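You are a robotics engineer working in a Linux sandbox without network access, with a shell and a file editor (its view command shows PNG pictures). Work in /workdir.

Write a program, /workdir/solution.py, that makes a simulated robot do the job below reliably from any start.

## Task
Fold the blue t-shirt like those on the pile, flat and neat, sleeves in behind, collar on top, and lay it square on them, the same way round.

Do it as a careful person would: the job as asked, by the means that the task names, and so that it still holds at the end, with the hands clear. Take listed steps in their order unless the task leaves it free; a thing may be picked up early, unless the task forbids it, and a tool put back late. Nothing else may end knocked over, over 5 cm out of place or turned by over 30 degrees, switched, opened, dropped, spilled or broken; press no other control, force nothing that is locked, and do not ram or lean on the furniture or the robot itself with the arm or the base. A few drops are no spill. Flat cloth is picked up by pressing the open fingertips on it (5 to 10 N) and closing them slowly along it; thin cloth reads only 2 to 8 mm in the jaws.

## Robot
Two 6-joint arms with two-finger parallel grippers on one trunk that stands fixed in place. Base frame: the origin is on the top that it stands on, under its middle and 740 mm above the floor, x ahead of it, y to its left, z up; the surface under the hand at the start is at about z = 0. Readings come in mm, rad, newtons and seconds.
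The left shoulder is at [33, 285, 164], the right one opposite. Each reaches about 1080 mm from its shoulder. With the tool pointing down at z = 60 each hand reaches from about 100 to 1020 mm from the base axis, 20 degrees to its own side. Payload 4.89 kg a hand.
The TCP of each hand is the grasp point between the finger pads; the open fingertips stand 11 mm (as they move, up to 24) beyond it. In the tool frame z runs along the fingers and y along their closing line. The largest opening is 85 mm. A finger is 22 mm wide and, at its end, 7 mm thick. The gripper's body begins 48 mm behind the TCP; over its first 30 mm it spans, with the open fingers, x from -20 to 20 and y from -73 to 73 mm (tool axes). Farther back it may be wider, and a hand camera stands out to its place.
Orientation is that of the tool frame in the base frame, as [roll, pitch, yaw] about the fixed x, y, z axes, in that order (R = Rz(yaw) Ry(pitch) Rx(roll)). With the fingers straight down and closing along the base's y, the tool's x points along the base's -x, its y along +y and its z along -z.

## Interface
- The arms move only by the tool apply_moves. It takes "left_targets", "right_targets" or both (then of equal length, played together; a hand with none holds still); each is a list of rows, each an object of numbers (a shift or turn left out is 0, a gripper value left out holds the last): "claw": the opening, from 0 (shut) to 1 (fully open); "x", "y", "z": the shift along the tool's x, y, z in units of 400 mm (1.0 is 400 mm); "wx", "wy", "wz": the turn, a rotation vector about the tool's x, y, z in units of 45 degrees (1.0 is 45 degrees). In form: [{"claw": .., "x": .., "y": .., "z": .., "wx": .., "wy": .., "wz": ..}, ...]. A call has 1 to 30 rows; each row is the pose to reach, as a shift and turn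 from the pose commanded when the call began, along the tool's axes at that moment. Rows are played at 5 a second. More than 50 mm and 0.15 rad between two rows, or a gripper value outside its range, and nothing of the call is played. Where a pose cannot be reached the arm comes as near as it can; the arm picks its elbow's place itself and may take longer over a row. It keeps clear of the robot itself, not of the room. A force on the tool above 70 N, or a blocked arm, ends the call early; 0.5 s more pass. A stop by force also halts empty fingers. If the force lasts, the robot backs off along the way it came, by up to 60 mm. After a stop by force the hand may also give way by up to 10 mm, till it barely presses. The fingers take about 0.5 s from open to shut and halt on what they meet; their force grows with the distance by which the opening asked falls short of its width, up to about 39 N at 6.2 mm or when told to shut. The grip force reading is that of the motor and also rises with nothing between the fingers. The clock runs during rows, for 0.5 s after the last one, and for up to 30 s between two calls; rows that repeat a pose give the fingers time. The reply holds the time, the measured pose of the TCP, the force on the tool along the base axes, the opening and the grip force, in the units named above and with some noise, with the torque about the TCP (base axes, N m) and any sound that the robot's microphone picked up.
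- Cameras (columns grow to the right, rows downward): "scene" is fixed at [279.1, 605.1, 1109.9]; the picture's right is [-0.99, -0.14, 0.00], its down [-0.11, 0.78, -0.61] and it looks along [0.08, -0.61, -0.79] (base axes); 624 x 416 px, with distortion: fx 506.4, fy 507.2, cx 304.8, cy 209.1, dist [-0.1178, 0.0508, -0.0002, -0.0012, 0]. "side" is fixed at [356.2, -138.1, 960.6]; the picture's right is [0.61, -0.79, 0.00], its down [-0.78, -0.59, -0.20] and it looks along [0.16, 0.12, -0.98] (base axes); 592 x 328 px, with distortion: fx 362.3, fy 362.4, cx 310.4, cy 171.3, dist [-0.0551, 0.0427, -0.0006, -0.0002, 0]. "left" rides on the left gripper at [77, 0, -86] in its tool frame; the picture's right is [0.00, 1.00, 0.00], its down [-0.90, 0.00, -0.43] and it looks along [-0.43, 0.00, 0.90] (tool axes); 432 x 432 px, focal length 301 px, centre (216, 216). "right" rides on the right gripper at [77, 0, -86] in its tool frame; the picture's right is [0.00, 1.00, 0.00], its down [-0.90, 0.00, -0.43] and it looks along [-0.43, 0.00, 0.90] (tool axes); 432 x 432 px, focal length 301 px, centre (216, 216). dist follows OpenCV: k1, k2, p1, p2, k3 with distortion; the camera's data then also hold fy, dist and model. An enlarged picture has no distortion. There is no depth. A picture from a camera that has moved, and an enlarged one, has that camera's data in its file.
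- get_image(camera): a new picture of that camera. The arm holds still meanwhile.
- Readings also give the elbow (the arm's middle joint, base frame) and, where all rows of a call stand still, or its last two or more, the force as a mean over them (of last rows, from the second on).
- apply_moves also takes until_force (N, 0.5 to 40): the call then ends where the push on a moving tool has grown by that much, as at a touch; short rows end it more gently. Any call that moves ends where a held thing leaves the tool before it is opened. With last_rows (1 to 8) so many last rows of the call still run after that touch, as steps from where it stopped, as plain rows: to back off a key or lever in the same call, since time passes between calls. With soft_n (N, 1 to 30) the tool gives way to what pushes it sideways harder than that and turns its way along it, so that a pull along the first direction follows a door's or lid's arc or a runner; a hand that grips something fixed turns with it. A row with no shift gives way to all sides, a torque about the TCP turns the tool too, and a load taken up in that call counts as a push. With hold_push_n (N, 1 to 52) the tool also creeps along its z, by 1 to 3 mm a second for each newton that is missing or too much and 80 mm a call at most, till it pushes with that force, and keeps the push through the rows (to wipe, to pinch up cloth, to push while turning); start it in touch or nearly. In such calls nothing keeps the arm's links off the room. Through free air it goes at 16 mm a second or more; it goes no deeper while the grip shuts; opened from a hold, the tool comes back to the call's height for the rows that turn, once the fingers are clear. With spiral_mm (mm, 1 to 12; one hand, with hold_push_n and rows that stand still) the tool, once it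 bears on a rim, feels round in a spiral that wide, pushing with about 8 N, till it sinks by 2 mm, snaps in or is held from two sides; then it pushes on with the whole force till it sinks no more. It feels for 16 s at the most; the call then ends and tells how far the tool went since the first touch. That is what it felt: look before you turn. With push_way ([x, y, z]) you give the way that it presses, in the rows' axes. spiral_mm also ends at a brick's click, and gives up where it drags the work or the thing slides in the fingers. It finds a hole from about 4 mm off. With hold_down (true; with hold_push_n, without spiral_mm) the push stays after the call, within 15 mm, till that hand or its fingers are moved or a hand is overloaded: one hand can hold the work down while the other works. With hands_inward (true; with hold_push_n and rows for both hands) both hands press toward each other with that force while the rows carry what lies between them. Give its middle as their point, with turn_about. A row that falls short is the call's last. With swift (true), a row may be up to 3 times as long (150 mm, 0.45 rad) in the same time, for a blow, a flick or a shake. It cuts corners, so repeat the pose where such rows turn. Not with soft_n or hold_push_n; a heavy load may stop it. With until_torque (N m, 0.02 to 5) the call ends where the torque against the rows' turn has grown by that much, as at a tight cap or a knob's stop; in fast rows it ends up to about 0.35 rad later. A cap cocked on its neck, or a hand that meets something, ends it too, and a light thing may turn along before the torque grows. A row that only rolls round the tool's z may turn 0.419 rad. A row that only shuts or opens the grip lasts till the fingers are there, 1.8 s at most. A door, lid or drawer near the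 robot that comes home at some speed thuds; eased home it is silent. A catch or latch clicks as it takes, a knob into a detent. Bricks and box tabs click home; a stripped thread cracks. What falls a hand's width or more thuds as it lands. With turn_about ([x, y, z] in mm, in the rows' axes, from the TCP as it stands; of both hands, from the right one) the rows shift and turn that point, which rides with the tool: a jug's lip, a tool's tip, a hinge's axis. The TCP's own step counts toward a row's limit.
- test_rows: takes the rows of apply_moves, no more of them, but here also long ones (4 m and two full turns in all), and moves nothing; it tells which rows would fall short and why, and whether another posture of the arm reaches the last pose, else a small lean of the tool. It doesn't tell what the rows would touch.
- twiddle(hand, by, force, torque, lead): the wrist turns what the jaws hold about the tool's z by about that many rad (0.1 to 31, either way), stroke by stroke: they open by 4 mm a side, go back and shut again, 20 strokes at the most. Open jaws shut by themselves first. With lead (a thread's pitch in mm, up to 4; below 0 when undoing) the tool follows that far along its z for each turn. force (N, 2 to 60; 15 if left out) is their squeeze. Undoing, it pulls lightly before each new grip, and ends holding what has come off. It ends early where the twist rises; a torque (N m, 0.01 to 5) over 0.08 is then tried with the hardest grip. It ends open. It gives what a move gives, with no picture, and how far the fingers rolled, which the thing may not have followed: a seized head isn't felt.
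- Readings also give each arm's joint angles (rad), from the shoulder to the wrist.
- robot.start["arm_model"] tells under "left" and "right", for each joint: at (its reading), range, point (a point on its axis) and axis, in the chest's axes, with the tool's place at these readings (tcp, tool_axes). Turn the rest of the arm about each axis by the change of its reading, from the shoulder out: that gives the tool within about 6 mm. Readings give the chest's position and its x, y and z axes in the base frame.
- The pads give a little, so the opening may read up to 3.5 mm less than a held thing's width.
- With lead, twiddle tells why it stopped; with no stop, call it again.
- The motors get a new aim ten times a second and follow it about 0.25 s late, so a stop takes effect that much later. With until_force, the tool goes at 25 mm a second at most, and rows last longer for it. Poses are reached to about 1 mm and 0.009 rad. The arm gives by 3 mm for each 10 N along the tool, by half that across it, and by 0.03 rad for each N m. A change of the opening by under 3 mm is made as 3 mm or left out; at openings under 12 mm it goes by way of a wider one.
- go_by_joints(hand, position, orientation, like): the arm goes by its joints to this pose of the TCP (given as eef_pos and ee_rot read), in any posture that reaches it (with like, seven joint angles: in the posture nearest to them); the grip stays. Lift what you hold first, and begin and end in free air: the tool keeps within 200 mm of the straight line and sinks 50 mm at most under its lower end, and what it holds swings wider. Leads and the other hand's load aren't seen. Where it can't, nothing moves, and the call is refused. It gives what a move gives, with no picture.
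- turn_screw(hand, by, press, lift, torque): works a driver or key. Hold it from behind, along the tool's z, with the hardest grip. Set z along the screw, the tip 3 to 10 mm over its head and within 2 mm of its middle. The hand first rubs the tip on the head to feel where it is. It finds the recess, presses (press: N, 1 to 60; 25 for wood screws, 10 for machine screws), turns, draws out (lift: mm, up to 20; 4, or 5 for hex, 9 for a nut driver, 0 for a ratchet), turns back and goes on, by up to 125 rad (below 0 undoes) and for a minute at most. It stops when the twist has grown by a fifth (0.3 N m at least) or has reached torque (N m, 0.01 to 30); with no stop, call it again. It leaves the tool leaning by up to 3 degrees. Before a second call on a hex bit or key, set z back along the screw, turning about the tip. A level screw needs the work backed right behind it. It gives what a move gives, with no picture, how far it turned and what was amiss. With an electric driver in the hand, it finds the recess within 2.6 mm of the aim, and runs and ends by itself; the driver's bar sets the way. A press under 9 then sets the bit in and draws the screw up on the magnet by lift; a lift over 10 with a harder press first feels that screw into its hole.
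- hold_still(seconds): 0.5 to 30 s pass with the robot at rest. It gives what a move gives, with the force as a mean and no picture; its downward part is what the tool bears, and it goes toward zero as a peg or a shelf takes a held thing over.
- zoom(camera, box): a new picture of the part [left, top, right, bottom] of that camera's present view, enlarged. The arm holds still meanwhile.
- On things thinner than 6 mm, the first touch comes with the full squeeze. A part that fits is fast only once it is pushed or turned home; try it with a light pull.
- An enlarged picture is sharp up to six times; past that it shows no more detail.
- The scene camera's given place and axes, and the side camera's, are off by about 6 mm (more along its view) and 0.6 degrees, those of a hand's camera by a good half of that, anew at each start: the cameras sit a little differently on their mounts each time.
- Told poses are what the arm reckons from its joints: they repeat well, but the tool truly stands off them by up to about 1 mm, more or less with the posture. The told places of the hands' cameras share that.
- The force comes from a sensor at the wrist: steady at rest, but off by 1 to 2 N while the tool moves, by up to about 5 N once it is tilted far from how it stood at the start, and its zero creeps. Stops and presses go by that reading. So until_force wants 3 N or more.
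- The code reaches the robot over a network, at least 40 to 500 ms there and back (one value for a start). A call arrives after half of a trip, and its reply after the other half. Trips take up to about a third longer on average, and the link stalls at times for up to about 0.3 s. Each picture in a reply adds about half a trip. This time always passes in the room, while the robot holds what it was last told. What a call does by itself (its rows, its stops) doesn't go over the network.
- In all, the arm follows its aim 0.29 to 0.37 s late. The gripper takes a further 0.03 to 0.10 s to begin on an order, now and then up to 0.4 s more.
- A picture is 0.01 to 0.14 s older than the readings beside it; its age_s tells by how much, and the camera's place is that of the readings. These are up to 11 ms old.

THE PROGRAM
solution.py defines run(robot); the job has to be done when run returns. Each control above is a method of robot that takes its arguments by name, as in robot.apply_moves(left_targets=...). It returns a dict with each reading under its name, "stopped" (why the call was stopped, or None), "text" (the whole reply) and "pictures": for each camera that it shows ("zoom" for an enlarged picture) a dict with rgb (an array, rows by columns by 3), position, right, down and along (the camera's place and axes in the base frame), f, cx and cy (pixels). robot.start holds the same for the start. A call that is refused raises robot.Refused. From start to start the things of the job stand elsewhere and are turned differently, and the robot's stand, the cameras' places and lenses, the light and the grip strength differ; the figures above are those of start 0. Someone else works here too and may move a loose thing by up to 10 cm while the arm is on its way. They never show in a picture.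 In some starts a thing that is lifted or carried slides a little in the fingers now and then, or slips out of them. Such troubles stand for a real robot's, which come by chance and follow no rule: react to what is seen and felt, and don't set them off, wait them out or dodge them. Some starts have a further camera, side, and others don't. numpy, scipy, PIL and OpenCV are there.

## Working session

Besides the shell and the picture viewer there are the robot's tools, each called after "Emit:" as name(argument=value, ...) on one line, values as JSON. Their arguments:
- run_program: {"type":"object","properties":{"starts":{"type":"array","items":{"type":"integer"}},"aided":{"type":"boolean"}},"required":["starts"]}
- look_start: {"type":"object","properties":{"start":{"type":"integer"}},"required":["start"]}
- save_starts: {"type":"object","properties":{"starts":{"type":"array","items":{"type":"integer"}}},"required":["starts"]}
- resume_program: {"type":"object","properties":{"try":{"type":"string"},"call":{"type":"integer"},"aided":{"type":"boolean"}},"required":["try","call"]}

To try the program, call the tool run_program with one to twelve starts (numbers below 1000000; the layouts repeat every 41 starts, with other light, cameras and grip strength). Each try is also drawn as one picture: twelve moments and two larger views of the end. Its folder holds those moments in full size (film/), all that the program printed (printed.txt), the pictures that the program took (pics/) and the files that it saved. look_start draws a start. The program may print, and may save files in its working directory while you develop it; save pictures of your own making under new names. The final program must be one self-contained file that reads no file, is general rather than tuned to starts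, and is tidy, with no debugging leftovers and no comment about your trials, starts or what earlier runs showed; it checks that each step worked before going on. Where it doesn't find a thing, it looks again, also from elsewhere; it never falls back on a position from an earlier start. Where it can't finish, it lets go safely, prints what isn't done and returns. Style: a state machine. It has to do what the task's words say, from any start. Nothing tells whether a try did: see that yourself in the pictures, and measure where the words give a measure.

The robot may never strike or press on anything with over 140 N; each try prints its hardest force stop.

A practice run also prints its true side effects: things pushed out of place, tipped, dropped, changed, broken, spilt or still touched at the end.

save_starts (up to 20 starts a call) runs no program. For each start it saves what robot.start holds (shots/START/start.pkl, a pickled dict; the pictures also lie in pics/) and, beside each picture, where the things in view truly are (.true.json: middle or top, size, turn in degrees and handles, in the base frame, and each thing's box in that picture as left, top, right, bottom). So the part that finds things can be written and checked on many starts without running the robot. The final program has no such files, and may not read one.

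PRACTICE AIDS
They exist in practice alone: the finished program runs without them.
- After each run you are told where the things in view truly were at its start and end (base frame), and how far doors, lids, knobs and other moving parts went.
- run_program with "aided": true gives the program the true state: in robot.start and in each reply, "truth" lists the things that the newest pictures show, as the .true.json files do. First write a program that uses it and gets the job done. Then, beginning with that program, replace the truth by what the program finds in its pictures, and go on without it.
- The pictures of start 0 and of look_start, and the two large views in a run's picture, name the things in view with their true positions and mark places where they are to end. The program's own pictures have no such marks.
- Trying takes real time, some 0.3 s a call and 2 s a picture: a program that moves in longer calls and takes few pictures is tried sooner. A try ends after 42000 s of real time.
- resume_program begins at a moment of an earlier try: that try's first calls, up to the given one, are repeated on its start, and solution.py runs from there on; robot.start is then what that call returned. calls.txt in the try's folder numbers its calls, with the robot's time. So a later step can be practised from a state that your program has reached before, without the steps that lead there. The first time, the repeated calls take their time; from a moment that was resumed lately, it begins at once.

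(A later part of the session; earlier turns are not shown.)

Emit:
run_program(starts=[89,101,107,109,119,106,114,84,87,91,104,100])

```text
start 89: the program ran to its end; ended at 182 s after 83 calls; force stops 0; side effects: none; picture: runs/021_start89/film.png
truly, at the start (base frame, mm): blue t-shirt middle [322.0, 30.0, 2.0], its own corners (two of the hem, then the upper outer ends) [[376.0, -250.0, 2.0], [74.0, -111.0, 2.0], [141.0, 240.0, 3.0], [599.0, 28.0, 3.0]], the middle of its top edge [407.0, 214.0, 2.0], 100% lying open
truly, at the end (base frame, mm): blue t-shirt middle [-77.0, -212.0, 75.0], its own corners (two of the hem, then the upper outer ends) [[-2.0, -295.0, 76.0], [-77.0, -316.0, 72.0], [-79.0, -217.0, 68.0], [-111.0, -225.0, 82.0]], the middle of its top edge [-37.0, -314.0, 68.0], 27% lying open; folded blue t-shirt middle [-77.0, -222.0, 52.0], turned -160.0 degrees; folded blue t-shirt middle [-70.0, -221.0, 31.0], turned -159.0 degrees; folded blue t-shirt middle [-77.0, -217.0, 10.0], turned -162.0 degrees
 n=15  L[323 141 258  -6   3 -10] R[  14 -175  260    7    2 -100] err [-0.2  0.3 -1.7][-0.1 -0.3 -0.4] open [46.  46.3] Fz [-0.1  0.4]
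  [68] t=146.4 w=1623 n=15  L[ 317 -199   68  -13    6 -110] R[ 170 -141   68  -11    7 -108] err [-0.2 -0.4  0.6][ 0.9 -0.1  0.3] open [46.  46.3] Fz [-0.4  0.5]
  [70] look left w=1624
  [71] look right w=1624
   close-up clash 0.0
  [72] t=148.1 w=1633 n=3  L[ 317 -198    8  -18    7 -109] R[ 169 -142    8  -16    7 -108] err [ 0.3  0.4 -0.5][-0.4 -0.5 -0.2] open [46.  46.3] Fz [0.2 0.6]
  [73] t=149.4 w=1660 n=3 P L[ 316 -198    4  -17    6 -109] R[ 168 -140    4  -16    7 -108] err [-1.2  0.3 -4. ][-0.9  1.8 -3.8] open [46.3 46.3] Fz [6.6 4.9]
      TEXT ['left_mean force: [0.69, -1.06, 3.45]', 'right_mean force: [0.68, 0.04, 2.86]']
  [74] t=151.9 w=1737 n=9 P L[ 322 -179    8  -18   14 -110] R[ 175 -121    9  -16   14 -107] err [-1.8  0.5 -0.9][-0.4 -0.2 -0.4] open [7.5 6.8] Fz [5.6 6.7]
  [75] t=153.0 w=1779 n=2  L[ 328 -171   72   -9   14 -110] R[ 179 -115   73   -8   14 -109] err [ 0.6  1.1 -3.3][-0.1  0.1 -1.9] open [6.8 6. ] Fz [-0.6 -0.4]
  [76] t=157.1 w=1939 n=17  L[  62 -170  256   -3   14  -71] R[ -87 -223  258   -7   14  -71] err [-0.6  0.3 -0.7][-0.3 -0.6  1.2] open [6.5 6. ] Fz [-1.8  0.7]
  [77] t=161.2 w=2074 n=17  L[  14 -220  101  -14   -3  -69] R[-136 -275  102  -23  -10  -67] err [ 0.9  0.2 -0.4][-0.9  1.2  0.2] open [6.5 6. ] Fz [-0.1 -0.7]
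  [78] t=162.3 w=2122 n=2  L[  18 -242   72  -20   -5  -69] R[-132 -295   75  -17  -16  -67] err [ 0.1 -0.8  3.1][-1.3  2.2  5.6] open [6.8 6.5] Fz [ 8.4 16. ]
  [79] t=173.5 w=2549 n=5  L[  29 -269   65  -22   -4  -69] R[-118 -328   59   -6  -24  -67] err [0.3 0.1 0.9][ 1.7 -2.3 -4.3] open [61.6 61.6] Fz [8.3 5.3]
      TEXT ['left_mean force: [1.21, 2.54, 8.62]', 'right_mean force: [-1.02, 0.44, 5.08]']
  [80] t=174.8 w=2571 n=3  L[  28 -270   86  -22   -9  -69] R[-121 -326   88   -8  -26  -68] err [-0.7  0.  -3. ][-1.  -0.3 -0.7] open [60.8 59.3] Fz [ 0.5 -0.1]
  [81] t=175.9 w=2585 n=2  L[  28 -269  159  -24  -13  -70] R[-119 -326  158  -11  -32  -67] err [-0.4 -0.1  0.4][ 0.8 -0.2 -0.5] open [60.8 59.3] Fz [0.1 0. ]
   pile o [-190.5  101. ] h -69.9 {1: (72, 94), -1: (82, 95), 0: (225, 226)} box [ -75.6 -217.6] -69.4 227x182 top 55.2
== verify
  [82] t=181.6 w=2590 n=24  L[331 480 327   1   0  90] R[-143 -216  287   25    0  -90] err [ 1.1  0.6 -3.1][-0.5  1.1 -0.1] open [85.3 85.3] Fz [0.3 0.9]
  [83] look right w=2590
The shirt lies folded on the pile.

start 101: the program ran to its end; ended at 168 s after 83 calls; force stops 0; side effects: gift tee is still touched; picture: runs/021_start101/film.png
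truly, at the start (base frame, mm): blue t-shirt middle [349.0, -19.0, 2.0], its own corners (two of the hem, then the upper outer ends) [[292.0, -299.0, 2.0], [66.0, -54.0, 2.0], [262.0, 244.0, 3.0], [605.0, -126.0, 3.0]], the middle of its top edge [498.0, 119.0, 2.0], 100% lying open
truly, at the end (base frame, mm): blue t-shirt middle [-69.0, -205.0, 75.0], its own corners (two of the hem, then the upper outer ends) [[24.0, -273.0, 77.0], [-46.0, -306.0, 76.0], [-120.0, -223.0, 71.0], [-94.0, -237.0, 81.0]], the middle of its top edge [-23.0, -292.0, 79.0], 27% lying open; folded blue t-shirt middle [-63.0, -212.0, 52.0], turned -153.0 degrees; folded blue t-shirt middle [-59.0, -216.0, 31.0], turned -152.0 degrees; folded blue t-shirt middle [-66.0, -212.0, 10.0], turned -154.0 degrees
16  L[287 124 260   3  -3  71] R[  -4 -169  245   13   -3  160] err [ 0.5 -0.5 -0.3][-0.4  0.7 -0.7] open [45.9 46.2] Fz [-0.1 -1.4]
  [68] t=143.5 w=1565 n=16  L[ 244 -230   66    7   -7   52] R[ 121 -130   67    1   -6   51] err [ 1.2 -0.3 -1.1][-0.3  0.3 -0. ] open [45.9 46.2] Fz [ 0.1 -0.5]
  [70] look left w=1566
  [71] look right w=1566
   close-up clash 0.0
  [72] t=145.2 w=1577 n=3  L[ 243 -229    9   11   -6   52] R[ 121 -131    9   -9   -7   50] err [-0.3  0.7  0.3][-0.2 -0.3  0.1] open [45.9 46.2] Fz [ 0.1 -0.6]
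  [73] t=146.5 w=1599 n=3 P L[ 242 -228    2   11   -7   52] R[ 122 -130    3   -9   -7   50] err [-0.5  1.4 -6.7][ 1.   0.1 -5.7] open [46.2 46.2] Fz [4.  2.6]
      TEXT ['left_mean force: [-0.36, -0.42, 1.89]', 'right_mean force: [-0.42, 0.12, 0.65]']
  [74] t=149.0 w=1653 n=9 P L[ 254 -212    6   11  -14   52] R[ 135 -115    7   -9  -14   50] err [-0.6  0.1 -1.1][ 1.1 -0.2 -0.8] open [7.5 7.5] Fz [5.4 6.5]
  [75] t=150.0 w=1683 n=2  L[ 261 -207   74    5  -14   51] R[ 139 -108   74   -2  -20   51] err [-0.2  0.9 -3.5][ 0.3 -0.1 -3. ] open [7.1 6.5] Fz [-0.7 -0.7]
  [76] t=154.1 w=1803 n=16  L[  91 -143  262    4  -16  103] R[ -63 -176  262    2   -5  103] err [-0.5 -0.5 -0.4][-1.3  1.5 -0.6] open [7.1 6.5] Fz [ 0.1 -1.1]
  [77] t=157.9 w=1978 n=16  L[  29 -207  105   14   -4  119] R[-112 -281  105   18   10  120] err [ 0.7 -0.3  0.4][-0.  -0.4  0.6] open [6.8 6.5] Fz [-0.1 -1.4]
  [78] t=159.0 w=2025 n=2  L[  34 -224   72   15    2  118] R[-105 -297   74   11   17  120] err [-0.6  0.2  1.6][0.3 0.7 3. ] open [7.1 6.8] Fz [ 2.3 10. ]
  [79] t=160.8 w=2092 n=5  L[  49 -251   64   15    0  118] R[ -90 -326   63    1   24  121] err [ 0.4 -0.2 -1.1][ 0.4 -1.4 -2.3] open [60.9 62.9] Fz [2. 3.]
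      TEXT ['left_mean force: [-0.71, 0.24, 2.16]', 'right_mean force: [0.26, 1.55, 2.76]']
  [80] t=162.0 w=2124 n=2  L[  49 -251   89   16   -1  118] R[ -91 -325   89    3   26  120] err [ 0.1  0.4 -0.7][-0.6 -0.2 -0.8] open [60.9 59.8] Fz [ 0.2 -2.3]
  [81] t=163.1 w=2149 n=2  L[  48 -251  161   17   -2  118] R[ -90 -324  161    6   31  119] err [-1.  -0.1  0.6][0.5 0.8 0.8] open [60.9 60.5] Fz [-0.4 -2.9]
   pile o [-215.3   93.6] h -62.9 {1: (71, 93), -1: (83, 95), 0: (226, 227)} box [ -62.4 -209.4] -62.2 225x181 top 56.6
== verify
  [82] t=167.6 w=2216 n=18  L[329 480 329   0   0  90] R[   8 -208  287   25    0   90] err [-1.3  0.5 -0.8][-0.3  0.7 -0.8] open [85.3 85.3] Fz [-0.7 -1.5]
  [83] look right w=2219
The shirt lies folded on the pile.

start 107: the program ran to its end; ended at 186 s after 86 calls; force stops 0; side effects: none; picture: runs/021_start107/film.png
truly, at the start (base frame, mm): blue t-shirt middle [301.0, 56.0, 2.0], its own corners (two of the hem, then the upper outer ends) [[335.0, -228.0, 2.0], [43.0, -67.0, 2.0], [135.0, 278.0, 3.0], [577.0, 35.0, 3.0]], the middle of its top edge [398.0, 233.0, 2.0], 100% lying open
truly, at the end (base frame, mm): blue t-shirt middle [-96.0, -206.0, 76.0], its own corners (two of the hem, then the upper outer ends) [[-10.0, -277.0, 78.0], [-68.0, -297.0, 78.0], [-147.0, -204.0, 71.0], [-122.0, -247.0, 87.0]], the middle of its top edge [-47.0, -291.0, 71.0], 26% lying open; folded blue t-shirt middle [-91.0, -213.0, 52.0], turned -151.0 degrees; folded blue t-shirt middle [-88.0, -218.0, 31.0], turned -149.0 degrees; folded blue t-shirt middle [-95.0, -214.0, 10.0], turned -152.0 degrees
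 -1]
  [70] t=154.6 w=1759 n=15  L[302 155 261  -1   3 -14] R[  -8 -154  260   12   -3  166] err [ 0.6 -0.5  1.2][-0.5 -0.4  0.2] open [46.4 46.4] Fz [-0.4  0.9]
  [71] t=158.3 w=1761 n=15  L[ 274 -169   69   -2    6 -119] R[137 -94  67  -1  -6  61] err [ 0.9 -0.4  1.6][-0.8  0.1 -0.8] open [46.4 46.4] Fz [0.2 0.2]
  [73] look left w=1762
  [74] look right w=1763
   close-up clash 0.0
  [75] t=160.2 w=1779 n=3  L[ 274 -169    8   -1    6 -118] R[139 -94   9  -2  -7  61] err [ 1.2 -0.3 -0.5][0.3 0.2 0.6] open [46.4 46.4] Fz [0.8 0.2]
  [76] t=161.5 w=1821 n=3 P L[ 274 -168    2   -1    6 -118] R[139 -94   3  -2  -7  61] err [-0.2  0.8 -5.6][ 0.3  0.1 -5.7] open [46.4 46.8] Fz [4.2 3. ]
      TEXT ['left_mean force: [-0.35, -0.12, 2.33]', 'right_mean force: [0.61, 0.0, 1.49]']
  [77] t=164.1 w=1947 n=9 P L[ 283 -150    8   -2   14 -119] R[149 -76   7  -1 -14  61] err [-0.3  0.2  0.3][ 0.4  0.5 -1.7] open [10.8  8. ] Fz [7.9 6.6]
  [78] t=165.2 w=1995 n=2  L[ 287 -143   70   -1   13 -119] R[152 -69  71  -1 -14  61] err [-0.2  0.2 -3.3][ 0.4  0.1 -2.8] open [10.   7.6] Fz [ 0.1 -1.1]
  [79] t=169.7 w=2260 n=18  L[  36 -158  255   -2   16  -63] R[-101 -226  255    8  -16  117] err [ 0.4 -1.  -0. ][ 0.1  0.5 -0.2] open [9.2 7.2] Fz [-0.9  0. ]
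  [80] t=173.8 w=2479 n=17  L[  -2 -205  103   -9    0  -59] R[-135 -281  103   22    6  123] err [ 0.2 -0.7  0. ][-0.   0.2  0.2] open [8.8 6.8] Fz [-0.3  1.8]
  [81] t=175.0 w=2517 n=2  L[   5 -222   74  -12   -5  -59] R[-129 -297   74   17   12  124] err [-0.  -0.5  2.6][-0.7  1.3  3. ] open [8.8 6.8] Fz [ 5.5 11.5]
  [82] t=177.3 w=2583 n=5  L[  20 -246   67  -16   -8  -60] R[-113 -325   63   10   21  125] err [0.4 0.9 1.7][-0.1 -0.4 -2.3] open [62.  63.2] Fz [10.5  6.1]
      TEXT ['left_mean force: [-0.9, 2.58, 10.04]', 'right_mean force: [-0.95, 2.99, 6.18]']
  [83] t=179.1 w=2607 n=2  L[  20 -248   87  -16  -13  -59] R[-113 -326   90   13   24  123] err [-0.2 -0.4 -3.8][ 0.7 -1.1 -1.1] open [60.8 60. ] Fz [-1.1  0.7]
  [84] t=180.2 w=2616 n=2  L[  20 -247  160  -17  -18  -60] R[-113 -325  160   14   28  122] err [-0.  -0.1 -0.3][-0.1 -0.4 -0.2] open [60.8 60. ] Fz [-1.1  1.6]
   pile o [-254.3   83.5] h -60.5 {1: (71, 93), -1: (83, 95), 0: (227, 227)} box [ -89. -213.] -59.9 225x182 top 57.2
== verify
  [85] t=185.8 w=2641 n=23  L[329 482 329   0   0  90] R[ -18 -211  287   26    0   90] err [-1.3  1.8 -1.4][ 0.8  1.5 -0.2] open [85.2 85.2] Fz [-0.5  1. ]
  [86] look right w=2642
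The shirt lies folded on the pile.

start 109: the program ran to its end; ended at 198 s after 89 calls; force stops 0; side effects: none; picture: runs/021_start109/film.png
truly, at the start (base frame, mm): blue t-shirt middle [349.0, -6.0, 2.0], its own corners (two of the hem, then the upper outer ends) [[532.0, -224.0, 2.0], [200.0, -249.0, 2.0], [88.0, 90.0, 3.0], [592.0, 127.0, 3.0]], the middle of its top edge [333.0, 196.0, 2.0], 100% lying open; folded blue t-shirt middle [296.0, -427.0, 52.0], turned -90.0 degrees; folded blue t-shirt middle [304.0, -421.0, 31.0], turned -89.0 degrees
truly, at the end (base frame, mm): blue t-shirt middle [278.0, -432.0, 75.0], its own corners (two of the hem, then the upper outer ends) [[386.0, -378.0, 75.0], [380.0, -466.0, 80.0], [281.0, -500.0, 72.0], [297.0, -473.0, 86.0]], the middle of its top edge [384.0, -428.0, 69.0], 26% lying open; folded blue t-shirt middle [297.0, -427.0, 52.0], turned -90.0 degrees; folded blue t-shirt middle [304.0, -421.0, 31.0], turned -89.0 degrees; folded blue t-shirt middle [296.0, -429.0, 10.0], turned -91.0 degrees
he other arm; short by 12.0 mm and 0.14 rad; another posture of the arm reaches the last pose)
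   plan cost 125 margin 9 senses [ 1 -1]
  [74] t=169.3 w=1616 n=6  L[ 447 -208   67    0    6  -84] R[ 289 -224   67    0   -6   96] err [ 0.7  0.2 -0.5][ 0.1 -0.2 -0.3] open [45.9 46.5] Fz [-0.1  0.1]
  [76] look left w=1617
  [77] look right w=1617
   close-up clash 0.0
  [78] t=171.7 w=1625 n=3  L[ 446 -208    9    0    6  -85] R[ 288 -225    8    1   -6   96] err [-0.4  0.2  0.5][-0.3 -0.8  0.1] open [45.9 46.5] Fz [0.1 1. ]
  [79] t=173.1 w=1651 n=3 P L[ 446 -208    2    0    7  -84] R[ 288 -223    4    1   -7   96] err [ 0.5  0.2 -6.4][-0.4  1.3 -4.1] open [46.5 46.5] Fz [5.2 2.6]
      TEXT ['left_mean force: [-0.05, -0.53, 2.3]', 'right_mean force: [-0.28, -0.09, 1.64]']
  [80] t=175.8 w=1746 n=9 P L[ 445 -188    7    0   14  -84] R[ 287 -203    7    1  -14   96] err [ 0.4 -0.1 -0.9][ 1.  0. -2.] open [7.9 7.6] Fz [6.5 6.2]
  [81] t=177.0 w=1811 n=2  L[ 442 -179   71    0   14  -85] R[ 284 -196   72    0  -14   96] err [-0.9  1.3 -3.3][-1.4 -0.1 -1.9] open [7.3 7.6] Fz [-0.8 -0.5]
  [82] t=182.1 w=2019 n=21  L[ 314 -325  253   -2   11   -6] R[ 297 -482  254    3  -24  174] err [-0.1 -0.7 -0.3][-0.9 -0.6  0.2] open [6.9 7.3] Fz [-0.5  0.1]
  [83] t=186.9 w=2217 n=20  L[ 332 -347  101   -1    3    2] R[ 336 -505  100    1   -3 -178] err [-0.1  0.4  0.1][ 0.   0.8 -0. ] open [6.9 6.3] Fz [-0.2  0.1]
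  [84] t=188.2 w=2289 n=2  L[ 348 -348   72    0    0    1] R[ 352 -505   71    0    0 -179] err [-0.6 -0.7  4. ][-0.4 -0.2  2.6] open [7.6 6.3] Fz [8.3 9.1]
  [85] t=190.1 w=2397 n=5  L[ 377 -346   64    1    0    1] R[ 382 -504   63    1   -1 -179] err [-1.1 -0.2  0.6][ 0.1  0.3 -0.2] open [61.7 61.7] Fz [9.1 9.7]
      TEXT ['left_mean force: [-2.84, -2.08, 8.9]', 'right_mean force: [-3.82, -0.33, 9.8]']
  [86] t=191.4 w=2446 n=2  L[ 380 -345   83    1    0    2] R[ 382 -504   85    1    1 -179] err [ 1.1  0.6 -5. ][-0.2  0.2 -2.6] open [60.4 60.7] Fz [-0.7  0.2]
  [87] t=192.9 w=2452 n=2  L[ 379 -346  159    0    0    1] R[ 383 -505  158    0    0 -179] err [ 0.1 -0.   0.6][ 0.3 -0.3  0.2] open [60.4 60.7] Fz [-0.4 -0.2]
   pile o [ -42.5 -426.9] h 0.4 {1: (69, 94), -1: (86, 96), 0: (225, 224)} box [ 295.6 -427.3] 1.4 228x183 top 54.4
== verify
  [88] t=198.0 w=2456 n=20  L[329 480 333   0   0  90] R[ 296 -356  287   25    0 -180] err [-1.  -0.5  2.9][ 0.2  0.2 -0.5] open [85.1 85.1] Fz [-0.4  0.4]
  [89] look right w=2457
The shirt lies folded on the pile.

start 119: the program ran to its end; ended at 195 s after 86 calls; force stops 0; side effects: none; picture: runs/021_start119/film.png
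truly, at the start (base frame, mm): blue t-shirt middle [414.0, 56.0, 2.0], its own corners (two of the hem, then the upper outer ends) [[556.0, -191.0, 2.0], [225.0, -158.0, 2.0], [174.0, 195.0, 3.0], [676.0, 145.0, 3.0]], the middle of its top edge [434.0, 258.0, 2.0], 100% lying open; folded blue t-shirt middle [296.0, -426.0, 52.0], turned -88.0 degrees; folded blue t-shirt middle [304.0, -419.0, 31.0], turned -87.0 degrees; folded blue t-shirt middle [297.0, -427.0, 10.0], turned -90.0 degrees
truly, at the end (base frame, mm): blue t-shirt middle [284.0, -426.0, 75.0], its own corners (two of the hem, then the upper outer ends) [[382.0, -385.0, 80.0], [378.0, -454.0, 78.0], [296.0, -411.0, 68.0], [295.0, -470.0, 81.0]], the middle of its top edge [381.0, -422.0, 67.0], 26% lying open; folded blue t-shirt middle [299.0, -426.0, 52.0], turned -88.0 degrees; folded blue t-shirt middle [306.0, -418.0, 31.0], turned -87.0 degrees; folded blue t-shirt middle [300.0, -427.0, 10.0], turned -90.0 degrees
uld meet the other arm; short by 8.0 mm and 0.07 rad; another posture of the arm reaches the last pose)
   plan cost 131 margin 9 senses [ 1 -1]
  [71] t=165.3 w=1739 n=6  L[ 476 -162   67    0    6  -95] R[ 319 -147   67    0   -7   85] err [-0.3 -0.1  0.1][ 0.   0.7 -0. ] open [46.4 46.4] Fz [0.  0.6]
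  [73] look left w=1740
  [74] look right w=1741
   close-up clash 0.0
  [75] t=167.7 w=1753 n=3  L[ 476 -161    9    0    7  -95] R[ 319 -148    9    0   -7   85] err [-0.7  0.9  0.5][ 0.  -0.   0.7] open [46.4 46.4] Fz [0.9 0.4]
  [76] t=169.1 w=1795 n=3 P L[ 476 -160    4    0    7  -95] R[ 319 -147    5    0   -7   85] err [ 0.6  0.6 -4.4][-0.1  0.4 -4. ] open [46.4 46.4] Fz [1.9 1.2]
      TEXT ['left_mean force: [0.21, -0.08, 1.49]', 'right_mean force: [-0.53, -0.01, 1.23]']
  [77] t=172.5 w=1981 n=9 P L[ 478 -139    7    0   14  -95] R[ 321 -127    6   -1  -14   85] err [-0.2  0.8 -2.4][ 0.3  0.7 -3.9] open [6.8 8.4] Fz [7.4 6.1]
  [78] t=174.0 w=2037 n=2  L[ 479 -133   72    0   14  -95] R[ 321 -119   73    0  -14   85] err [-0.4 -0.  -2.5][-0.6  0.2 -1.5] open [6.5 8. ] Fz [-0.3 -0.1]
  [79] t=179.1 w=2210 n=21  L[ 346 -276  255   -1   17  -18] R[ 298 -425  256    3  -17  162] err [-0.  -0.9 -0.9][0.5 0.4 0.3] open [6.1 7.6] Fz [ 0.1 -0.5]
  [80] t=184.0 w=2430 n=20  L[ 330 -345  103   -1    3    3] R[ 338 -503  103    1   -3 -177] err [0.1 0.3 0.4][0.9 0.5 0.1] open [6.1 7.2] Fz [ 0.5 -0.1]
  [81] t=185.2 w=2468 n=2  L[ 346 -346   74   -1    0    3] R[ 353 -503   72    1    0 -177] err [-0.4 -1.1  3.1][-0.7 -0.2  1.4] open [6.5 7.2] Fz [5.8 5. ]
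  [82] t=187.3 w=2530 n=5  L[ 376 -343   64    0    0    3] R[ 385 -501   65    0    0 -177] err [ 0.3  0.3 -0.7][ 1.  -0.4 -0.4] open [61.2 60.8] Fz [5.1 3.9]
      TEXT ['left_mean force: [-0.52, -0.74, 4.88]', 'right_mean force: [-1.11, 0.14, 4.27]']
  [83] t=188.6 w=2556 n=2  L[ 377 -342   88    0    0    3] R[ 384 -501   89    0    0 -177] err [ 0.4  0.6 -2.4][-0.1  0.3 -1. ] open [60.8 60.8] Fz [-0.3  0.2]
  [84] t=189.9 w=2561 n=2  L[ 376 -343  160    0    0    3] R[ 383 -500  160    1    0 -177] err [ 0.2  0.4 -0. ][-0.7  0.7 -0.5] open [60.8 60.8] Fz [-0.5 -0.2]
   pile o [ -42.8 -435.5] h 2.0 {1: (70, 93), -1: (85, 95), 0: (226, 225)} box [ 295.9 -426.1] 2.8 226x182 top 56.5
== verify
  [85] t=195.0 w=2564 n=20  L[332 480 329   0   0  90] R[ 297 -356  288   25    0  180] err [ 1.7 -0.1 -0.7][ 1.4 -0.5  0.8] open [85.1 85.1] Fz [0.2 0.1]
  [86] look right w=2565
The shirt lies folded on the pile.

start 106: the program ran to its end; ended at 165 s after 85 calls; force stops 0; side effects: none; picture: runs/021_start106/film.png
truly, at the start (base frame, mm): blue t-shirt middle [334.0, -9.0, 2.0], its own corners (two of the hem, then the upper outer ends) [[517.0, -227.0, 2.0], [185.0, -252.0, 2.0], [73.0, 87.0, 3.0], [577.0, 124.0, 3.0]], the middle of its top edge [318.0, 193.0, 2.0], 100% lying open; folded blue t-shirt middle [314.0, -390.0, 52.0], turned -118.0 degrees; folded blue t-shirt middle [318.0, -384.0, 31.0], turned -117.0 degrees; folded blue t-shirt middle [310.0, -387.0, 10.0], turned -119.0 degrees
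truly, at the end (base frame, mm): blue t-shirt middle [295.0, -383.0, 74.0], its own corners (two of the hem, then the upper outer ends) [[413.0, -397.0, 80.0], [375.0, -459.0, 78.0], [323.0, -360.0, 68.0], [277.0, -425.0, 76.0]], the middle of its top edge [388.0, -429.0, 70.0], 28% lying open; folded blue t-shirt middle [314.0, -390.0, 52.0], turned -118.0 degrees; folded blue t-shirt middle [319.0, -384.0, 31.0], turned -117.0 degrees; folded blue t-shirt middle [310.0, -387.0, 10.0], turned -119.0 degrees
3 w=1625 n=13  L[382 169 259   0   3   3] R[ 330 -275  243   13   -3   93] err [ 0.1 -0.3 -0.7][-0.  -0.2  0. ] open [45.8 45.8] Fz [-0.1  0.4]
  [70] t=137.7 w=1627 n=13  L[ 431 -144   69    0    6  -84] R[ 278 -160   68    0   -7   96] err [-1.3 -0.9  1.4][ 0.  -0.2  0.5] open [45.8 45.8] Fz [0.1 0.4]
  [72] look left w=1628
  [73] look right w=1628
   close-up clash 0.0
  [74] t=139.5 w=1637 n=3  L[ 433 -143    8    0    6  -84] R[ 278 -160    8    0   -7   96] err [ 0.6 -0.  -0.1][ 0.3 -0.1 -0. ] open [45.8 45.8] Fz [0.5 0.5]
  [75] t=140.8 w=1665 n=3 P L[ 433 -142    3    0    6  -84] R[ 278 -159    3    0   -7   96] err [ 0.3  0.5 -5.5][-0.6  0.6 -5.2] open [46.5 46.5] Fz [4.4 2.3]
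      TEXT ['left_mean force: [-0.25, -0.53, 2.31]', 'right_mean force: [0.23, 0.35, 1.44]']
  [76] t=144.1 w=1801 n=9 P L[ 430 -122    7    0   14  -84] R[ 276 -138    7    0  -14   96] err [-0.5 -0.4 -1. ][ 0.9  0.9 -1.4] open [7.7 7.3] Fz [7.1 7.5]
  [77] t=145.3 w=1861 n=2  L[ 429 -113   73    0   14  -84] R[ 274 -132   73    0  -13   96] err [ 0.2  1.3 -3.5][-1.1 -0.2 -3.1] open [6.6 6.3] Fz [-0.7 -1. ]
  [78] t=149.3 w=2010 n=16  L[ 352 -279  262   -1   14  -31] R[ 272 -412  261    2  -14  149] err [1.  0.8 0.8][0.3 0.9 0.3] open [6.6 5.9] Fz [-0.7 -0.5]
  [79] t=153.2 w=2165 n=15  L[ 385 -340  106    0    2  -26] R[ 315 -479  105    1   -3  154] err [ 0.7 -1.   0.9][-0.4 -0.9 -0.1] open [6.6 5.9] Fz [0.6 0.2]
  [80] t=154.4 w=2234 n=2  L[ 399 -348   74    0    0  -26] R[ 331 -486   74    0    0  154] err [-0.4 -0.9  2.5][ 0.5 -0.1  1.9] open [7.3 5.9] Fz [5.  4.5]
  [81] t=156.2 w=2342 n=5  L[ 426 -359   65    0    0  -26] R[ 358 -499   65    0    0  154] err [-0.4  0.7 -1.5][-0.3 -0.3 -1.1] open [61.2 60.5] Fz [3.8 2.5]
      TEXT ['left_mean force: [-1.9, 0.07, 3.15]', 'right_mean force: [-1.45, 0.6, 2.49]']
  [82] t=157.4 w=2389 n=2  L[ 427 -360   90    0    0  -26] R[ 358 -499   91    0    0  154] err [ 0.7  0.  -1. ][-0.2 -0.3 -0.6] open [60.5 59.8] Fz [-0.8 -0.3]
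  [83] t=158.7 w=2392 n=2  L[ 426 -360  162    0    0  -26] R[ 358 -499  161    0    0  154] err [-0.  -0.4  0.2][ 0.3  0.3 -0.2] open [60.5 59.8] Fz [-0.4 -0.5]
   pile o [  11.5 -236.7] h -26.8 {1: (70, 94), -1: (81, 95), 0: (227, 227)} box [ 314.  -391.2] -26.1 225x182 top 57.8
== verify
  [84] t=164.5 w=2395 n=20  L[330 481 331   0   0  90] R[ 315 -322  287   25    0  180] err [0.  0.6 0.6][ 0.4 -0.3 -0.4] open [85.  84.7] Fz [-0.8  0.1]
  [85] look right w=2397
The shirt lies folded on the pile.

start 114: the program ran to its end; ended at 186 s after 88 calls; force stops 0; side effects: none; picture: runs/021_start114/film.png
truly, at the start (base frame, mm): blue t-shirt middle [304.0, 161.0, 2.0], its own corners (two of the hem, then the upper outer ends) [[498.0, -48.0, 2.0], [168.0, -89.0, 2.0], [40.0, 244.0, 3.0], [541.0, 306.0, 3.0]], the middle of its top edge [279.0, 362.0, 2.0], 100% lying open
truly, at the end (base frame, mm): blue t-shirt middle [114.0, -227.0, 74.0], its own corners (two of the hem, then the upper outer ends) [[232.0, -201.0, 79.0], [208.0, -272.0, 81.0], [90.0, -321.0, 71.0], [114.0, -266.0, 84.0]], the middle of its top edge [220.0, -230.0, 75.0], 28% lying open; folded blue t-shirt middle [133.0, -224.0, 52.0], turned -99.0 degrees; folded blue t-shirt middle [138.0, -226.0, 31.0], turned -98.0 degrees; folded blue t-shirt middle [132.0, -233.0, 10.0], turned -100.0 degrees
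w=1598
   plan cost 94 margin 8 senses [ 1 -1]
  [72] t=157.9 w=1611 n=13  L[373 237 259   0   3   4] R[ 229 -127  227   13   -3   95] err [ 0.3 -0.3 -0.7][ 1.1 -0.4  0.4] open [46.  46.4] Fz [-0.2  0. ]
  [73] t=161.2 w=1613 n=13  L[414  -7  67   0   7 -81] R[258 -32  67   0  -6  99] err [ 0.5 -0.3 -0. ][ 0.9  0.2 -0. ] open [46.  46.4] Fz [-0.6  0.7]
  [75] look left w=1614
  [76] look right w=1615
   close-up clash 0.0
  [77] t=163.1 w=1622 n=3  L[414  -6   9   0   7 -81] R[258 -32   9   0  -7  99] err [-0.1  0.6  1. ][0.1 0.1 0.6] open [46.  46.4] Fz [0.3 1.2]
  [78] t=164.4 w=1645 n=3 P L[414  -6   3   0   7 -81] R[258 -32   6   0  -7  99] err [ 0.4  0.4 -6.4][ 0.2  0.2 -3.1] open [46.  46.4] Fz [3.5 1.3]
      TEXT ['left_mean force: [-0.04, -0.05, 1.85]', 'right_mean force: [0.19, -1.01, 1.15]']
  [79] t=166.9 w=1722 n=9 P L[411  14   7   0  13 -81] R[255 -11   7   0 -14  99] err [-0.2  0.2 -1.1][ 0.1  1.  -3.7] open [8.  8.4] Fz [6.7 4.4]
  [80] t=168.0 w=1768 n=2  L[409  22  73   0  14 -81] R[253  -4  74   0 -14  99] err [-0.1  0.4 -2.9][-0.4 -0.2 -2. ] open [7.2 8.4] Fz [-1.1  0.5]
  [81] t=172.6 w=1952 n=18  L[185 -96 262   0  14 -17] R[ 140 -249  261    2   -9  163] err [0.3 0.1 0.9][ 1.4 -1.  -0.4] open [7.2 8. ] Fz [-0.6 -0.5]
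  [82] t=176.9 w=2091 n=18  L[ 184 -150  105   -5    2   -8] R[ 163 -307  105   19   -6  172] err [ 1.1 -0.3 -0.2][ 1.  -0.2 -0.2] open [7.2 7.6] Fz [-0.2 -0.1]
  [83] t=178.1 w=2148 n=2  L[ 199 -155   73   -5   -1   -7] R[ 177 -312   74   18   -1  172] err [ 0.3 -0.4  1.8][ 0.1 -0.   2.2] open [7.6 8. ] Fz [4.1 3.8]
  [84] t=180.0 w=2253 n=5  L[ 228 -158   66   -4    0   -8] R[ 207 -316   66   15   -1  172] err [-0.   0.4 -0.7][ 0.5  0.  -0.7] open [60.  60.4] Fz [1.3 5.3]
      TEXT ['left_mean force: [-0.09, -0.51, 1.63]', 'right_mean force: [-1.62, -0.88, 5.03]']
  [85] t=181.1 w=2300 n=2  L[ 228 -159   91   -3    0   -8] R[ 206 -315   90   14   -2  172] err [-0.6 -0.3 -0.4][-0.5  0.2 -0.7] open [60. 60.] Fz [-0.7 -0.1]
  [86] t=182.3 w=2337 n=2  L[ 229 -158  161   -3    0   -8] R[ 207 -316  161   13   -2  172] err [ 0.4  0.9 -0.1][-0.4 -0.2 -0.2] open [60. 60.] Fz [-1.2 -0.3]
   pile o [-203.1 -172.6] h -8.7 {1: (70, 94), -1: (85, 94), 0: (219, 230)} box [ 131.2 -225.4] -7.7 227x181 top 57.7
== verify
  [87] t=186.3 w=2401 n=16  L[332 479 331   0   0  90] R[ 132 -155  287   26    0  180] err [ 2.2 -1.2  1.2][ 0.   0.4 -0.4] open [84.7 85.1] Fz [-0.5 -0.4]
  [88] look right w=2402
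The shirt lies folded on the pile.

start 84: the program ran to its end; ended at 152 s after 85 calls; force stops 0; side effects: none; picture: runs/021_start84/film.png
truly, at the start (base frame, mm): blue t-shirt middle [387.0, -20.0, 2.0], its own corners (two of the hem, then the upper outer ends) [[590.0, -221.0, 2.0], [261.0, -276.0, 2.0], [119.0, 51.0, 3.0], [617.0, 135.0, 3.0]], the middle of its top edge [353.0, 180.0, 2.0], 100% lying open; folded blue t-shirt middle [296.0, -460.0, 52.0], turned -114.0 degrees
truly, at the end (base frame, mm): blue t-shirt middle [284.0, -456.0, 74.0], its own corners (two of the hem, then the upper outer ends) [[391.0, -459.0, 77.0], [357.0, -523.0, 78.0], [298.0, -461.0, 67.0], [287.0, -502.0, 85.0]], the middle of its top edge [384.0, -497.0, 64.0], 28% lying open; folded blue t-shirt middle [296.0, -460.0, 52.0], turned -114.0 degrees; folded blue t-shirt middle [301.0, -456.0, 31.0], turned -112.0 degrees; folded blue t-shirt middle [294.0, -458.0, 10.0], turned -115.0 degrees
89] err [ 1.1  0.3 -0.7][-2.1  0.5  0.3] open [85.1 85.1] Fz [ 0.  -1.1]
  [69] look right w=1532
   plan cost 79 margin 9 senses [-1 -1]
  [70] t=126.7 w=1538 n=20  L[ 502 -212   68    1   -7  102] R[ 348 -245   67   -1   -6  102] err [-3.1 -1.2  0.7][-1.3 -1.1 -0.6] open [46.5 45.9] Fz [0.  0.3]
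  [72] look left w=1539
  [73] look right w=1540
   close-up clash 0.0
  [74] t=128.3 w=1548 n=3  L[ 505 -210    9    1   -7  102] R[ 349 -245    8   -1   -7  102] err [0.1 0.4 0.2][ 0.3 -0.4  0.1] open [46.5 45.9] Fz [0.3 0.7]
  [75] t=129.6 w=1575 n=3 P L[ 505 -209    3    1   -7  102] R[ 349 -243    3   -2   -7  102] err [-0.5  1.  -5.7][ 0.2  1.  -5.2] open [46.5 46.5] Fz [3.3 2.6]
      TEXT ['left_mean force: [-0.22, -0.22, 2.18]', 'right_mean force: [-0.05, -0.3, 1.51]']
  [76] t=132.0 w=1634 n=9 P L[ 501 -190    7    1  -14  102] R[ 346 -224    6   -2  -14  102] err [ 0.6 -0.3 -1.2][ 0.6  0.3 -1.9] open [7.6 7.6] Fz [7.4 6.9]
  [77] t=133.3 w=1675 n=2  L[ 498 -182   69    0  -14  102] R[ 342 -217   70   -1  -14  102] err [-0.7  0.5 -3.4][-0.7 -0.1 -2.5] open [6.7 6.7] Fz [-0.8 -0.1]
  [78] t=137.7 w=1837 n=18  L[ 341 -339  252    5   -9  154] R[ 272 -482  253    4  -20  155] err [ 0.6 -0.6 -0.1][ 1.  -0.   0.5] open [6.4 6.4] Fz [ 0.1 -0.8]
  [79] t=141.8 w=2029 n=17  L[ 361 -402  101    2   -3  158] R[ 299 -549  102   -1   -3  158] err [ 0.3 -0.4 -0.5][-1.2  0.2 -0.4] open [6.4 6.4] Fz [ 0.1 -0.2]
  [80] t=142.8 w=2073 n=2  L[ 375 -408   74    3    0  158] R[ 316 -555   72   -1    0  158] err [-0.4 -1.   3.4][ 0.9 -0.3  1.8] open [6.7 6.4] Fz [4.8 4.8]
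  [81] t=144.5 w=2141 n=5  L[ 404 -418   65    3    2  158] R[ 343 -567   64    0    0  158] err [0.7 0.3 0. ][-0. -0. -1.] open [61.3 60.8] Fz [4.4 4.5]
      TEXT ['left_mean force: [-1.43, -0.25, 4.38]', 'right_mean force: [-1.19, 0.21, 4.66]']
  [82] t=145.8 w=2182 n=2  L[ 403 -418   88    4    5  158] R[ 343 -566   89    0    0  158] err [-0.2  0.9 -2.2][ 0.2  0.  -0.8] open [60.5 60.5] Fz [-0.5 -0.3]
  [83] t=146.9 w=2183 n=2  L[ 403 -419  160    5    7  158] R[ 342 -567  160    0    0  158] err [-0.7 -0.8 -0.5][-0.5 -0.  -0.1] open [60.5 60.5] Fz [-0.6 -0.7]
   pile o [ -16.3 -327.8] h -22.9 {1: (72, 95), -1: (81, 95), 0: (225, 227)} box [ 295.6 -460.8] -22.3 226x183 top 56.5
== verify
  [84] t=152.2 w=2187 n=22  L[328 481 327   0   0  90] R[ 296 -392  288   25    0  180] err [-1.6  0.8 -3.1][ 0.2 -0.8  0.3] open [85.1 85.1] Fz [-0.5 -1.5]
  [85] look right w=2190
The shirt lies folded on the pile.

start 87: the program ran to its end; ended at 164 s after 86 calls; force stops 0; side effects: none; picture: runs/021_start87/film.png
truly, at the start (base frame, mm): blue t-shirt middle [412.0, 0.0, 2.0], its own corners (two of the hem, then the upper outer ends) [[584.0, -227.0, 2.0], [251.0, -236.0, 2.0], [157.0, 108.0, 3.0], [661.0, 121.0, 3.0]], the middle of its top edge [407.0, 203.0, 2.0], 100% lying open; folded blue t-shirt middle [344.0, -485.0, 52.0], turned -77.0 degrees; folded blue t-shirt middle [349.0, -475.0, 31.0], turned -75.0 degrees; folded blue t-shirt middle [346.0, -481.0, 10.0], turned -78.0 degrees
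truly, at the end (base frame, mm): blue t-shirt middle [334.0, -491.0, 75.0], its own corners (two of the hem, then the upper outer ends) [[420.0, -424.0, 79.0], [443.0, -503.0, 73.0], [351.0, -537.0, 72.0], [364.0, -524.0, 81.0]], the middle of its top edge [430.0, -464.0, 69.0], 27% lying open; folded blue t-shirt middle [347.0, -484.0, 52.0], turned -76.0 degrees; folded blue t-shirt middle [352.0, -475.0, 31.0], turned -75.0 degrees; folded blue t-shirt middle [349.0, -480.0, 10.0], turned -78.0 degrees
=1606 n=13  L[415 135 259   0   3   1] R[ 375 -347  251   13   -3   91] err [-0.5 -0.4 -0.9][0.7 0.7 0.2] open [45.9 45.9] Fz [ 0.1 -0.5]
  [71] t=136.5 w=1607 n=13  L[ 499 -211   69    0    7  -89] R[ 341 -214   68    0   -7   92] err [-1.5 -1.2  1.8][-0.2  0.5  0.6] open [45.9 45.9] Fz [0.5 1.1]
  [73] look left w=1608
  [74] look right w=1609
   close-up clash 0.0
  [75] t=138.2 w=1616 n=3  L[ 501 -211    9    0    6  -88] R[ 341 -214    9    0   -7   92] err [ 0.4 -0.3  0.6][-0.5  0.   0.4] open [45.9 45.9] Fz [0.7 0.8]
  [76] t=139.5 w=1638 n=3 P L[ 501 -209    3    0    6  -88] R[ 341 -214    4    0   -7   92] err [ 0.   1.2 -5.9][ 0.5 -0.1 -4.8] open [45.9 46.5] Fz [3.9 2.2]
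      TEXT ['left_mean force: [-0.73, 0.09, 2.28]', 'right_mean force: [0.58, 0.04, 1.61]']
  [77] t=142.0 w=1715 n=9 P L[ 500 -191    7    0   14  -89] R[ 341 -194    7    0  -13   91] err [-0.2 -1.4 -1. ][-0.1  0.7 -2.1] open [6.3 8.7] Fz [7.9 6.4]
  [78] t=143.1 w=1757 n=2  L[ 499 -180   71    0   14  -88] R[ 340 -186   72    0  -14   92] err [-0.8  2.  -3.6][-0.3 -0.3 -2.2] open [6.3 8.4] Fz [ 0.  -0.3]
  [79] t=148.2 w=1970 n=22  L[ 384 -295  255   -2   13  -15] R[ 342 -448  255    0  -14  165] err [ 1.1 -0.4  0.7][0.8 0.2 0.1] open [6.  7.2] Fz [-0.7 -0.3]
  [80] t=153.3 w=2177 n=22  L[ 362 -399  101   -1    3   14] R[ 401 -554  102    0   -3 -166] err [ 0.6  0.2 -0.2][ 0.7 -0.1  0.3] open [6.  6.3] Fz [-0.2  0.5]
  [81] t=154.5 w=2250 n=2  L[ 378 -396   73   -2    0   14] R[ 416 -550   72    0    0 -166] err [-0.5 -0.5  4. ][-0.1 -0.7  3.3] open [6.3 6.3] Fz [7.8 9.2]
  [82] t=156.6 w=2364 n=5  L[ 409 -388   63   -1    0   14] R[ 446 -542   63    0    0 -166] err [ 1.5  0.1 -0. ][ 0.5  0.2 -0.6] open [60.9 61.2] Fz [7.3 8.9]
      TEXT ['left_mean force: [-0.89, -1.07, 7.45]', 'right_mean force: [-0.57, -1.51, 9.49]']
  [83] t=157.7 w=2411 n=2  L[ 406 -387   85   -2   -1   14] R[ 446 -541   85    0    1 -166] err [-1.   0.5 -3.6][-0.  1. -3.] open [60.  60.3] Fz [-0.2  0.2]
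  [84] t=158.8 w=2420 n=2  L[ 407 -388  159   -3   -1   14] R[ 445 -542  159    0    0 -166] err [-0.1 -0.   0.1][-0.4 -0.   0.6] open [60.  60.3] Fz [-0.3 -0.1]
   pile o [  13.4 -559.3] h 13.0 {1: (69, 93), -1: (86, 96), 0: (225, 225)} box [ 343.7 -485.7] 14.0 227x182 top 54.9
== verify
  [85] t=163.8 w=2423 n=20  L[330 480 325   0   0  90] R[ 343 -415  288   25    0 -180] err [-0.3  0.4 -4.6][-0.  -0.5  0.1] open [85.2 85.2] Fz [-0.1 -0.1]
  [86] look right w=2424
The shirt lies folded on the pile.

start 91: the program ran to its end; ended at 153 s after 84 calls; force stops 0; side effects: none; picture: runs/021_start91/film.png
truly, at the start (base frame, mm): blue t-shirt middle [421.0, 31.0, 2.0], its own corners (two of the hem, then the upper outer ends) [[593.0, -197.0, 2.0], [260.0, -204.0, 2.0], [166.0, 140.0, 3.0], [671.0, 152.0, 3.0]], the middle of its top edge [416.0, 234.0, 2.0], 100% lying open; folded blue t-shirt middle [379.0, -385.0, 52.0], turned -108.0 degrees; folded blue t-shirt middle [384.0, -384.0, 31.0], turned -107.0 degrees; folded blue t-shirt middle [377.0, -386.0, 10.0], turned -109.0 degrees
truly, at the end (base frame, mm): blue t-shirt middle [363.0, -379.0, 74.0], its own corners (two of the hem, then the upper outer ends) [[474.0, -369.0, 82.0], [446.0, -447.0, 81.0], [399.0, -340.0, 73.0], [369.0, -430.0, 83.0]], the middle of its top edge [457.0, -409.0, 75.0], 27% lying open; folded blue t-shirt middle [379.0, -385.0, 52.0], turned -108.0 degrees; folded blue t-shirt middle [384.0, -384.0, 31.0], turned -107.0 degrees; folded blue t-shirt middle [377.0, -386.0, 10.0], turned -109.0 degrees
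t=125.7 w=1610 n=13  L[416 160 259   0   4   1] R[ 396 -273  240   13   -3   91] err [ 0.  -0.2 -1.4][-0.2 -0.3  0.2] open [46.4 46.1] Fz [ 0.5 -0.1]
  [69] t=128.9 w=1612 n=13  L[ 503 -159   68    0    7  -89] R[ 345 -162   67    0   -7   91] err [0.8 0.8 0.4][ 0.3  0.9 -0. ] open [46.4 46.1] Fz [0.2 0.7]
  [71] look left w=1613
  [72] look right w=1613
   close-up clash 0.0
  [73] t=130.5 w=1620 n=3  L[ 502 -161    9    0    6  -89] R[ 346 -163    8    0   -7   91] err [ 0.1 -0.2  0.5][ 0.3 -0.1 -0.1] open [46.4 46.1] Fz [0.6 0.4]
  [74] t=131.7 w=1640 n=3 P L[ 502 -160    3    0    6  -89] R[ 346 -163    3    0   -7   91] err [ 0.1  0.  -5.5][ 0.   0.2 -5. ] open [46.7 46.4] Fz [4.1 2.5]
      TEXT ['left_mean force: [-0.01, 0.35, 2.52]', 'right_mean force: [0.04, -0.07, 1.47]']
  [75] t=134.2 w=1705 n=9 P L[ 502 -140    7    0   14  -89] R[ 346 -143    7    0  -14   91] err [ 0.   0.1 -1.4][ 0.5  0.3 -1.1] open [9. 8.] Fz [6.6 5.6]
  [76] t=135.2 w=1748 n=2  L[ 501 -131   71    0   14  -89] R[ 344 -135   72    0  -14   91] err [-0.5  0.9 -3.8][-0.4  0.1 -2.8] open [7.7 7. ] Fz [-0.7 -0.2]
  [77] t=139.3 w=1906 n=17  L[ 423 -256  255   -1   12  -29] R[ 344 -393  256    0  -14  151] err [ 0.6 -0.5 -0.5][-1.7  0.1  0.5] open [7.7 7. ] Fz [ 0.  -0.7]
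  [78] t=143.3 w=2053 n=17  L[ 439 -321  103    0    3  -17] R[ 393 -472  103    1   -2  163] err [0.7 0.  1. ][ 0.9 -0.3  0.4] open [7. 7.] Fz [0.4 0. ]
  [79] t=144.3 w=2090 n=2  L[ 454 -327   72    0    0  -17] R[ 409 -476   72    0    0  163] err [-0.6 -0.8  2.2][0.4 0.4 1.4] open [8.  7.7] Fz [6.1 4.8]
  [80] t=146.0 w=2166 n=5  L[ 483 -335   64    0    0  -17] R[ 437 -485   64    0    0  163] err [ 0.4  0.3 -0.3][-0.3 -0.4 -0.6] open [60.8 61.1] Fz [5.8 4.6]
      TEXT ['left_mean force: [-2.14, -0.23, 6.02]', 'right_mean force: [-1.04, 0.69, 4.81]']
  [81] t=147.0 w=2202 n=2  L[ 484 -335   88    0   -1  -17] R[ 437 -486   88    0    0  163] err [ 0.4 -0.3 -1.7][-0.1 -0.3 -1.6] open [60.2 60.5] Fz [ 0.5 -0.3]
  [82] t=148.2 w=2214 n=2  L[ 483 -335  159    0    0  -17] R[ 437 -485  160    0    0  163] err [-0.3  0.3 -0.5][-0.   0.1  0.3] open [60.2 60.5] Fz [ 0.6 -0.1]
   pile o [  56.5 -280.2] h -17.8 {1: (71, 94), -1: (82, 95), 0: (226, 226)} box [ 378.8 -385.1] -17.1 226x182 top 56.2
== verify
  [83] t=153.2 w=2217 n=20  L[329 480 329   0   0  90] R[ 380 -315  289   25    0  180] err [-1.4 -0.2 -1.3][0.9 0.2 1.1] open [84.8 85.1] Fz [0.8 0. ]
  [84] look right w=2218
The shirt lies folded on the pile.

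start 104: the program ran to its end; ended at 177 s after 86 calls; force stops 0; side effects: none; picture: runs/021_start104/film.png
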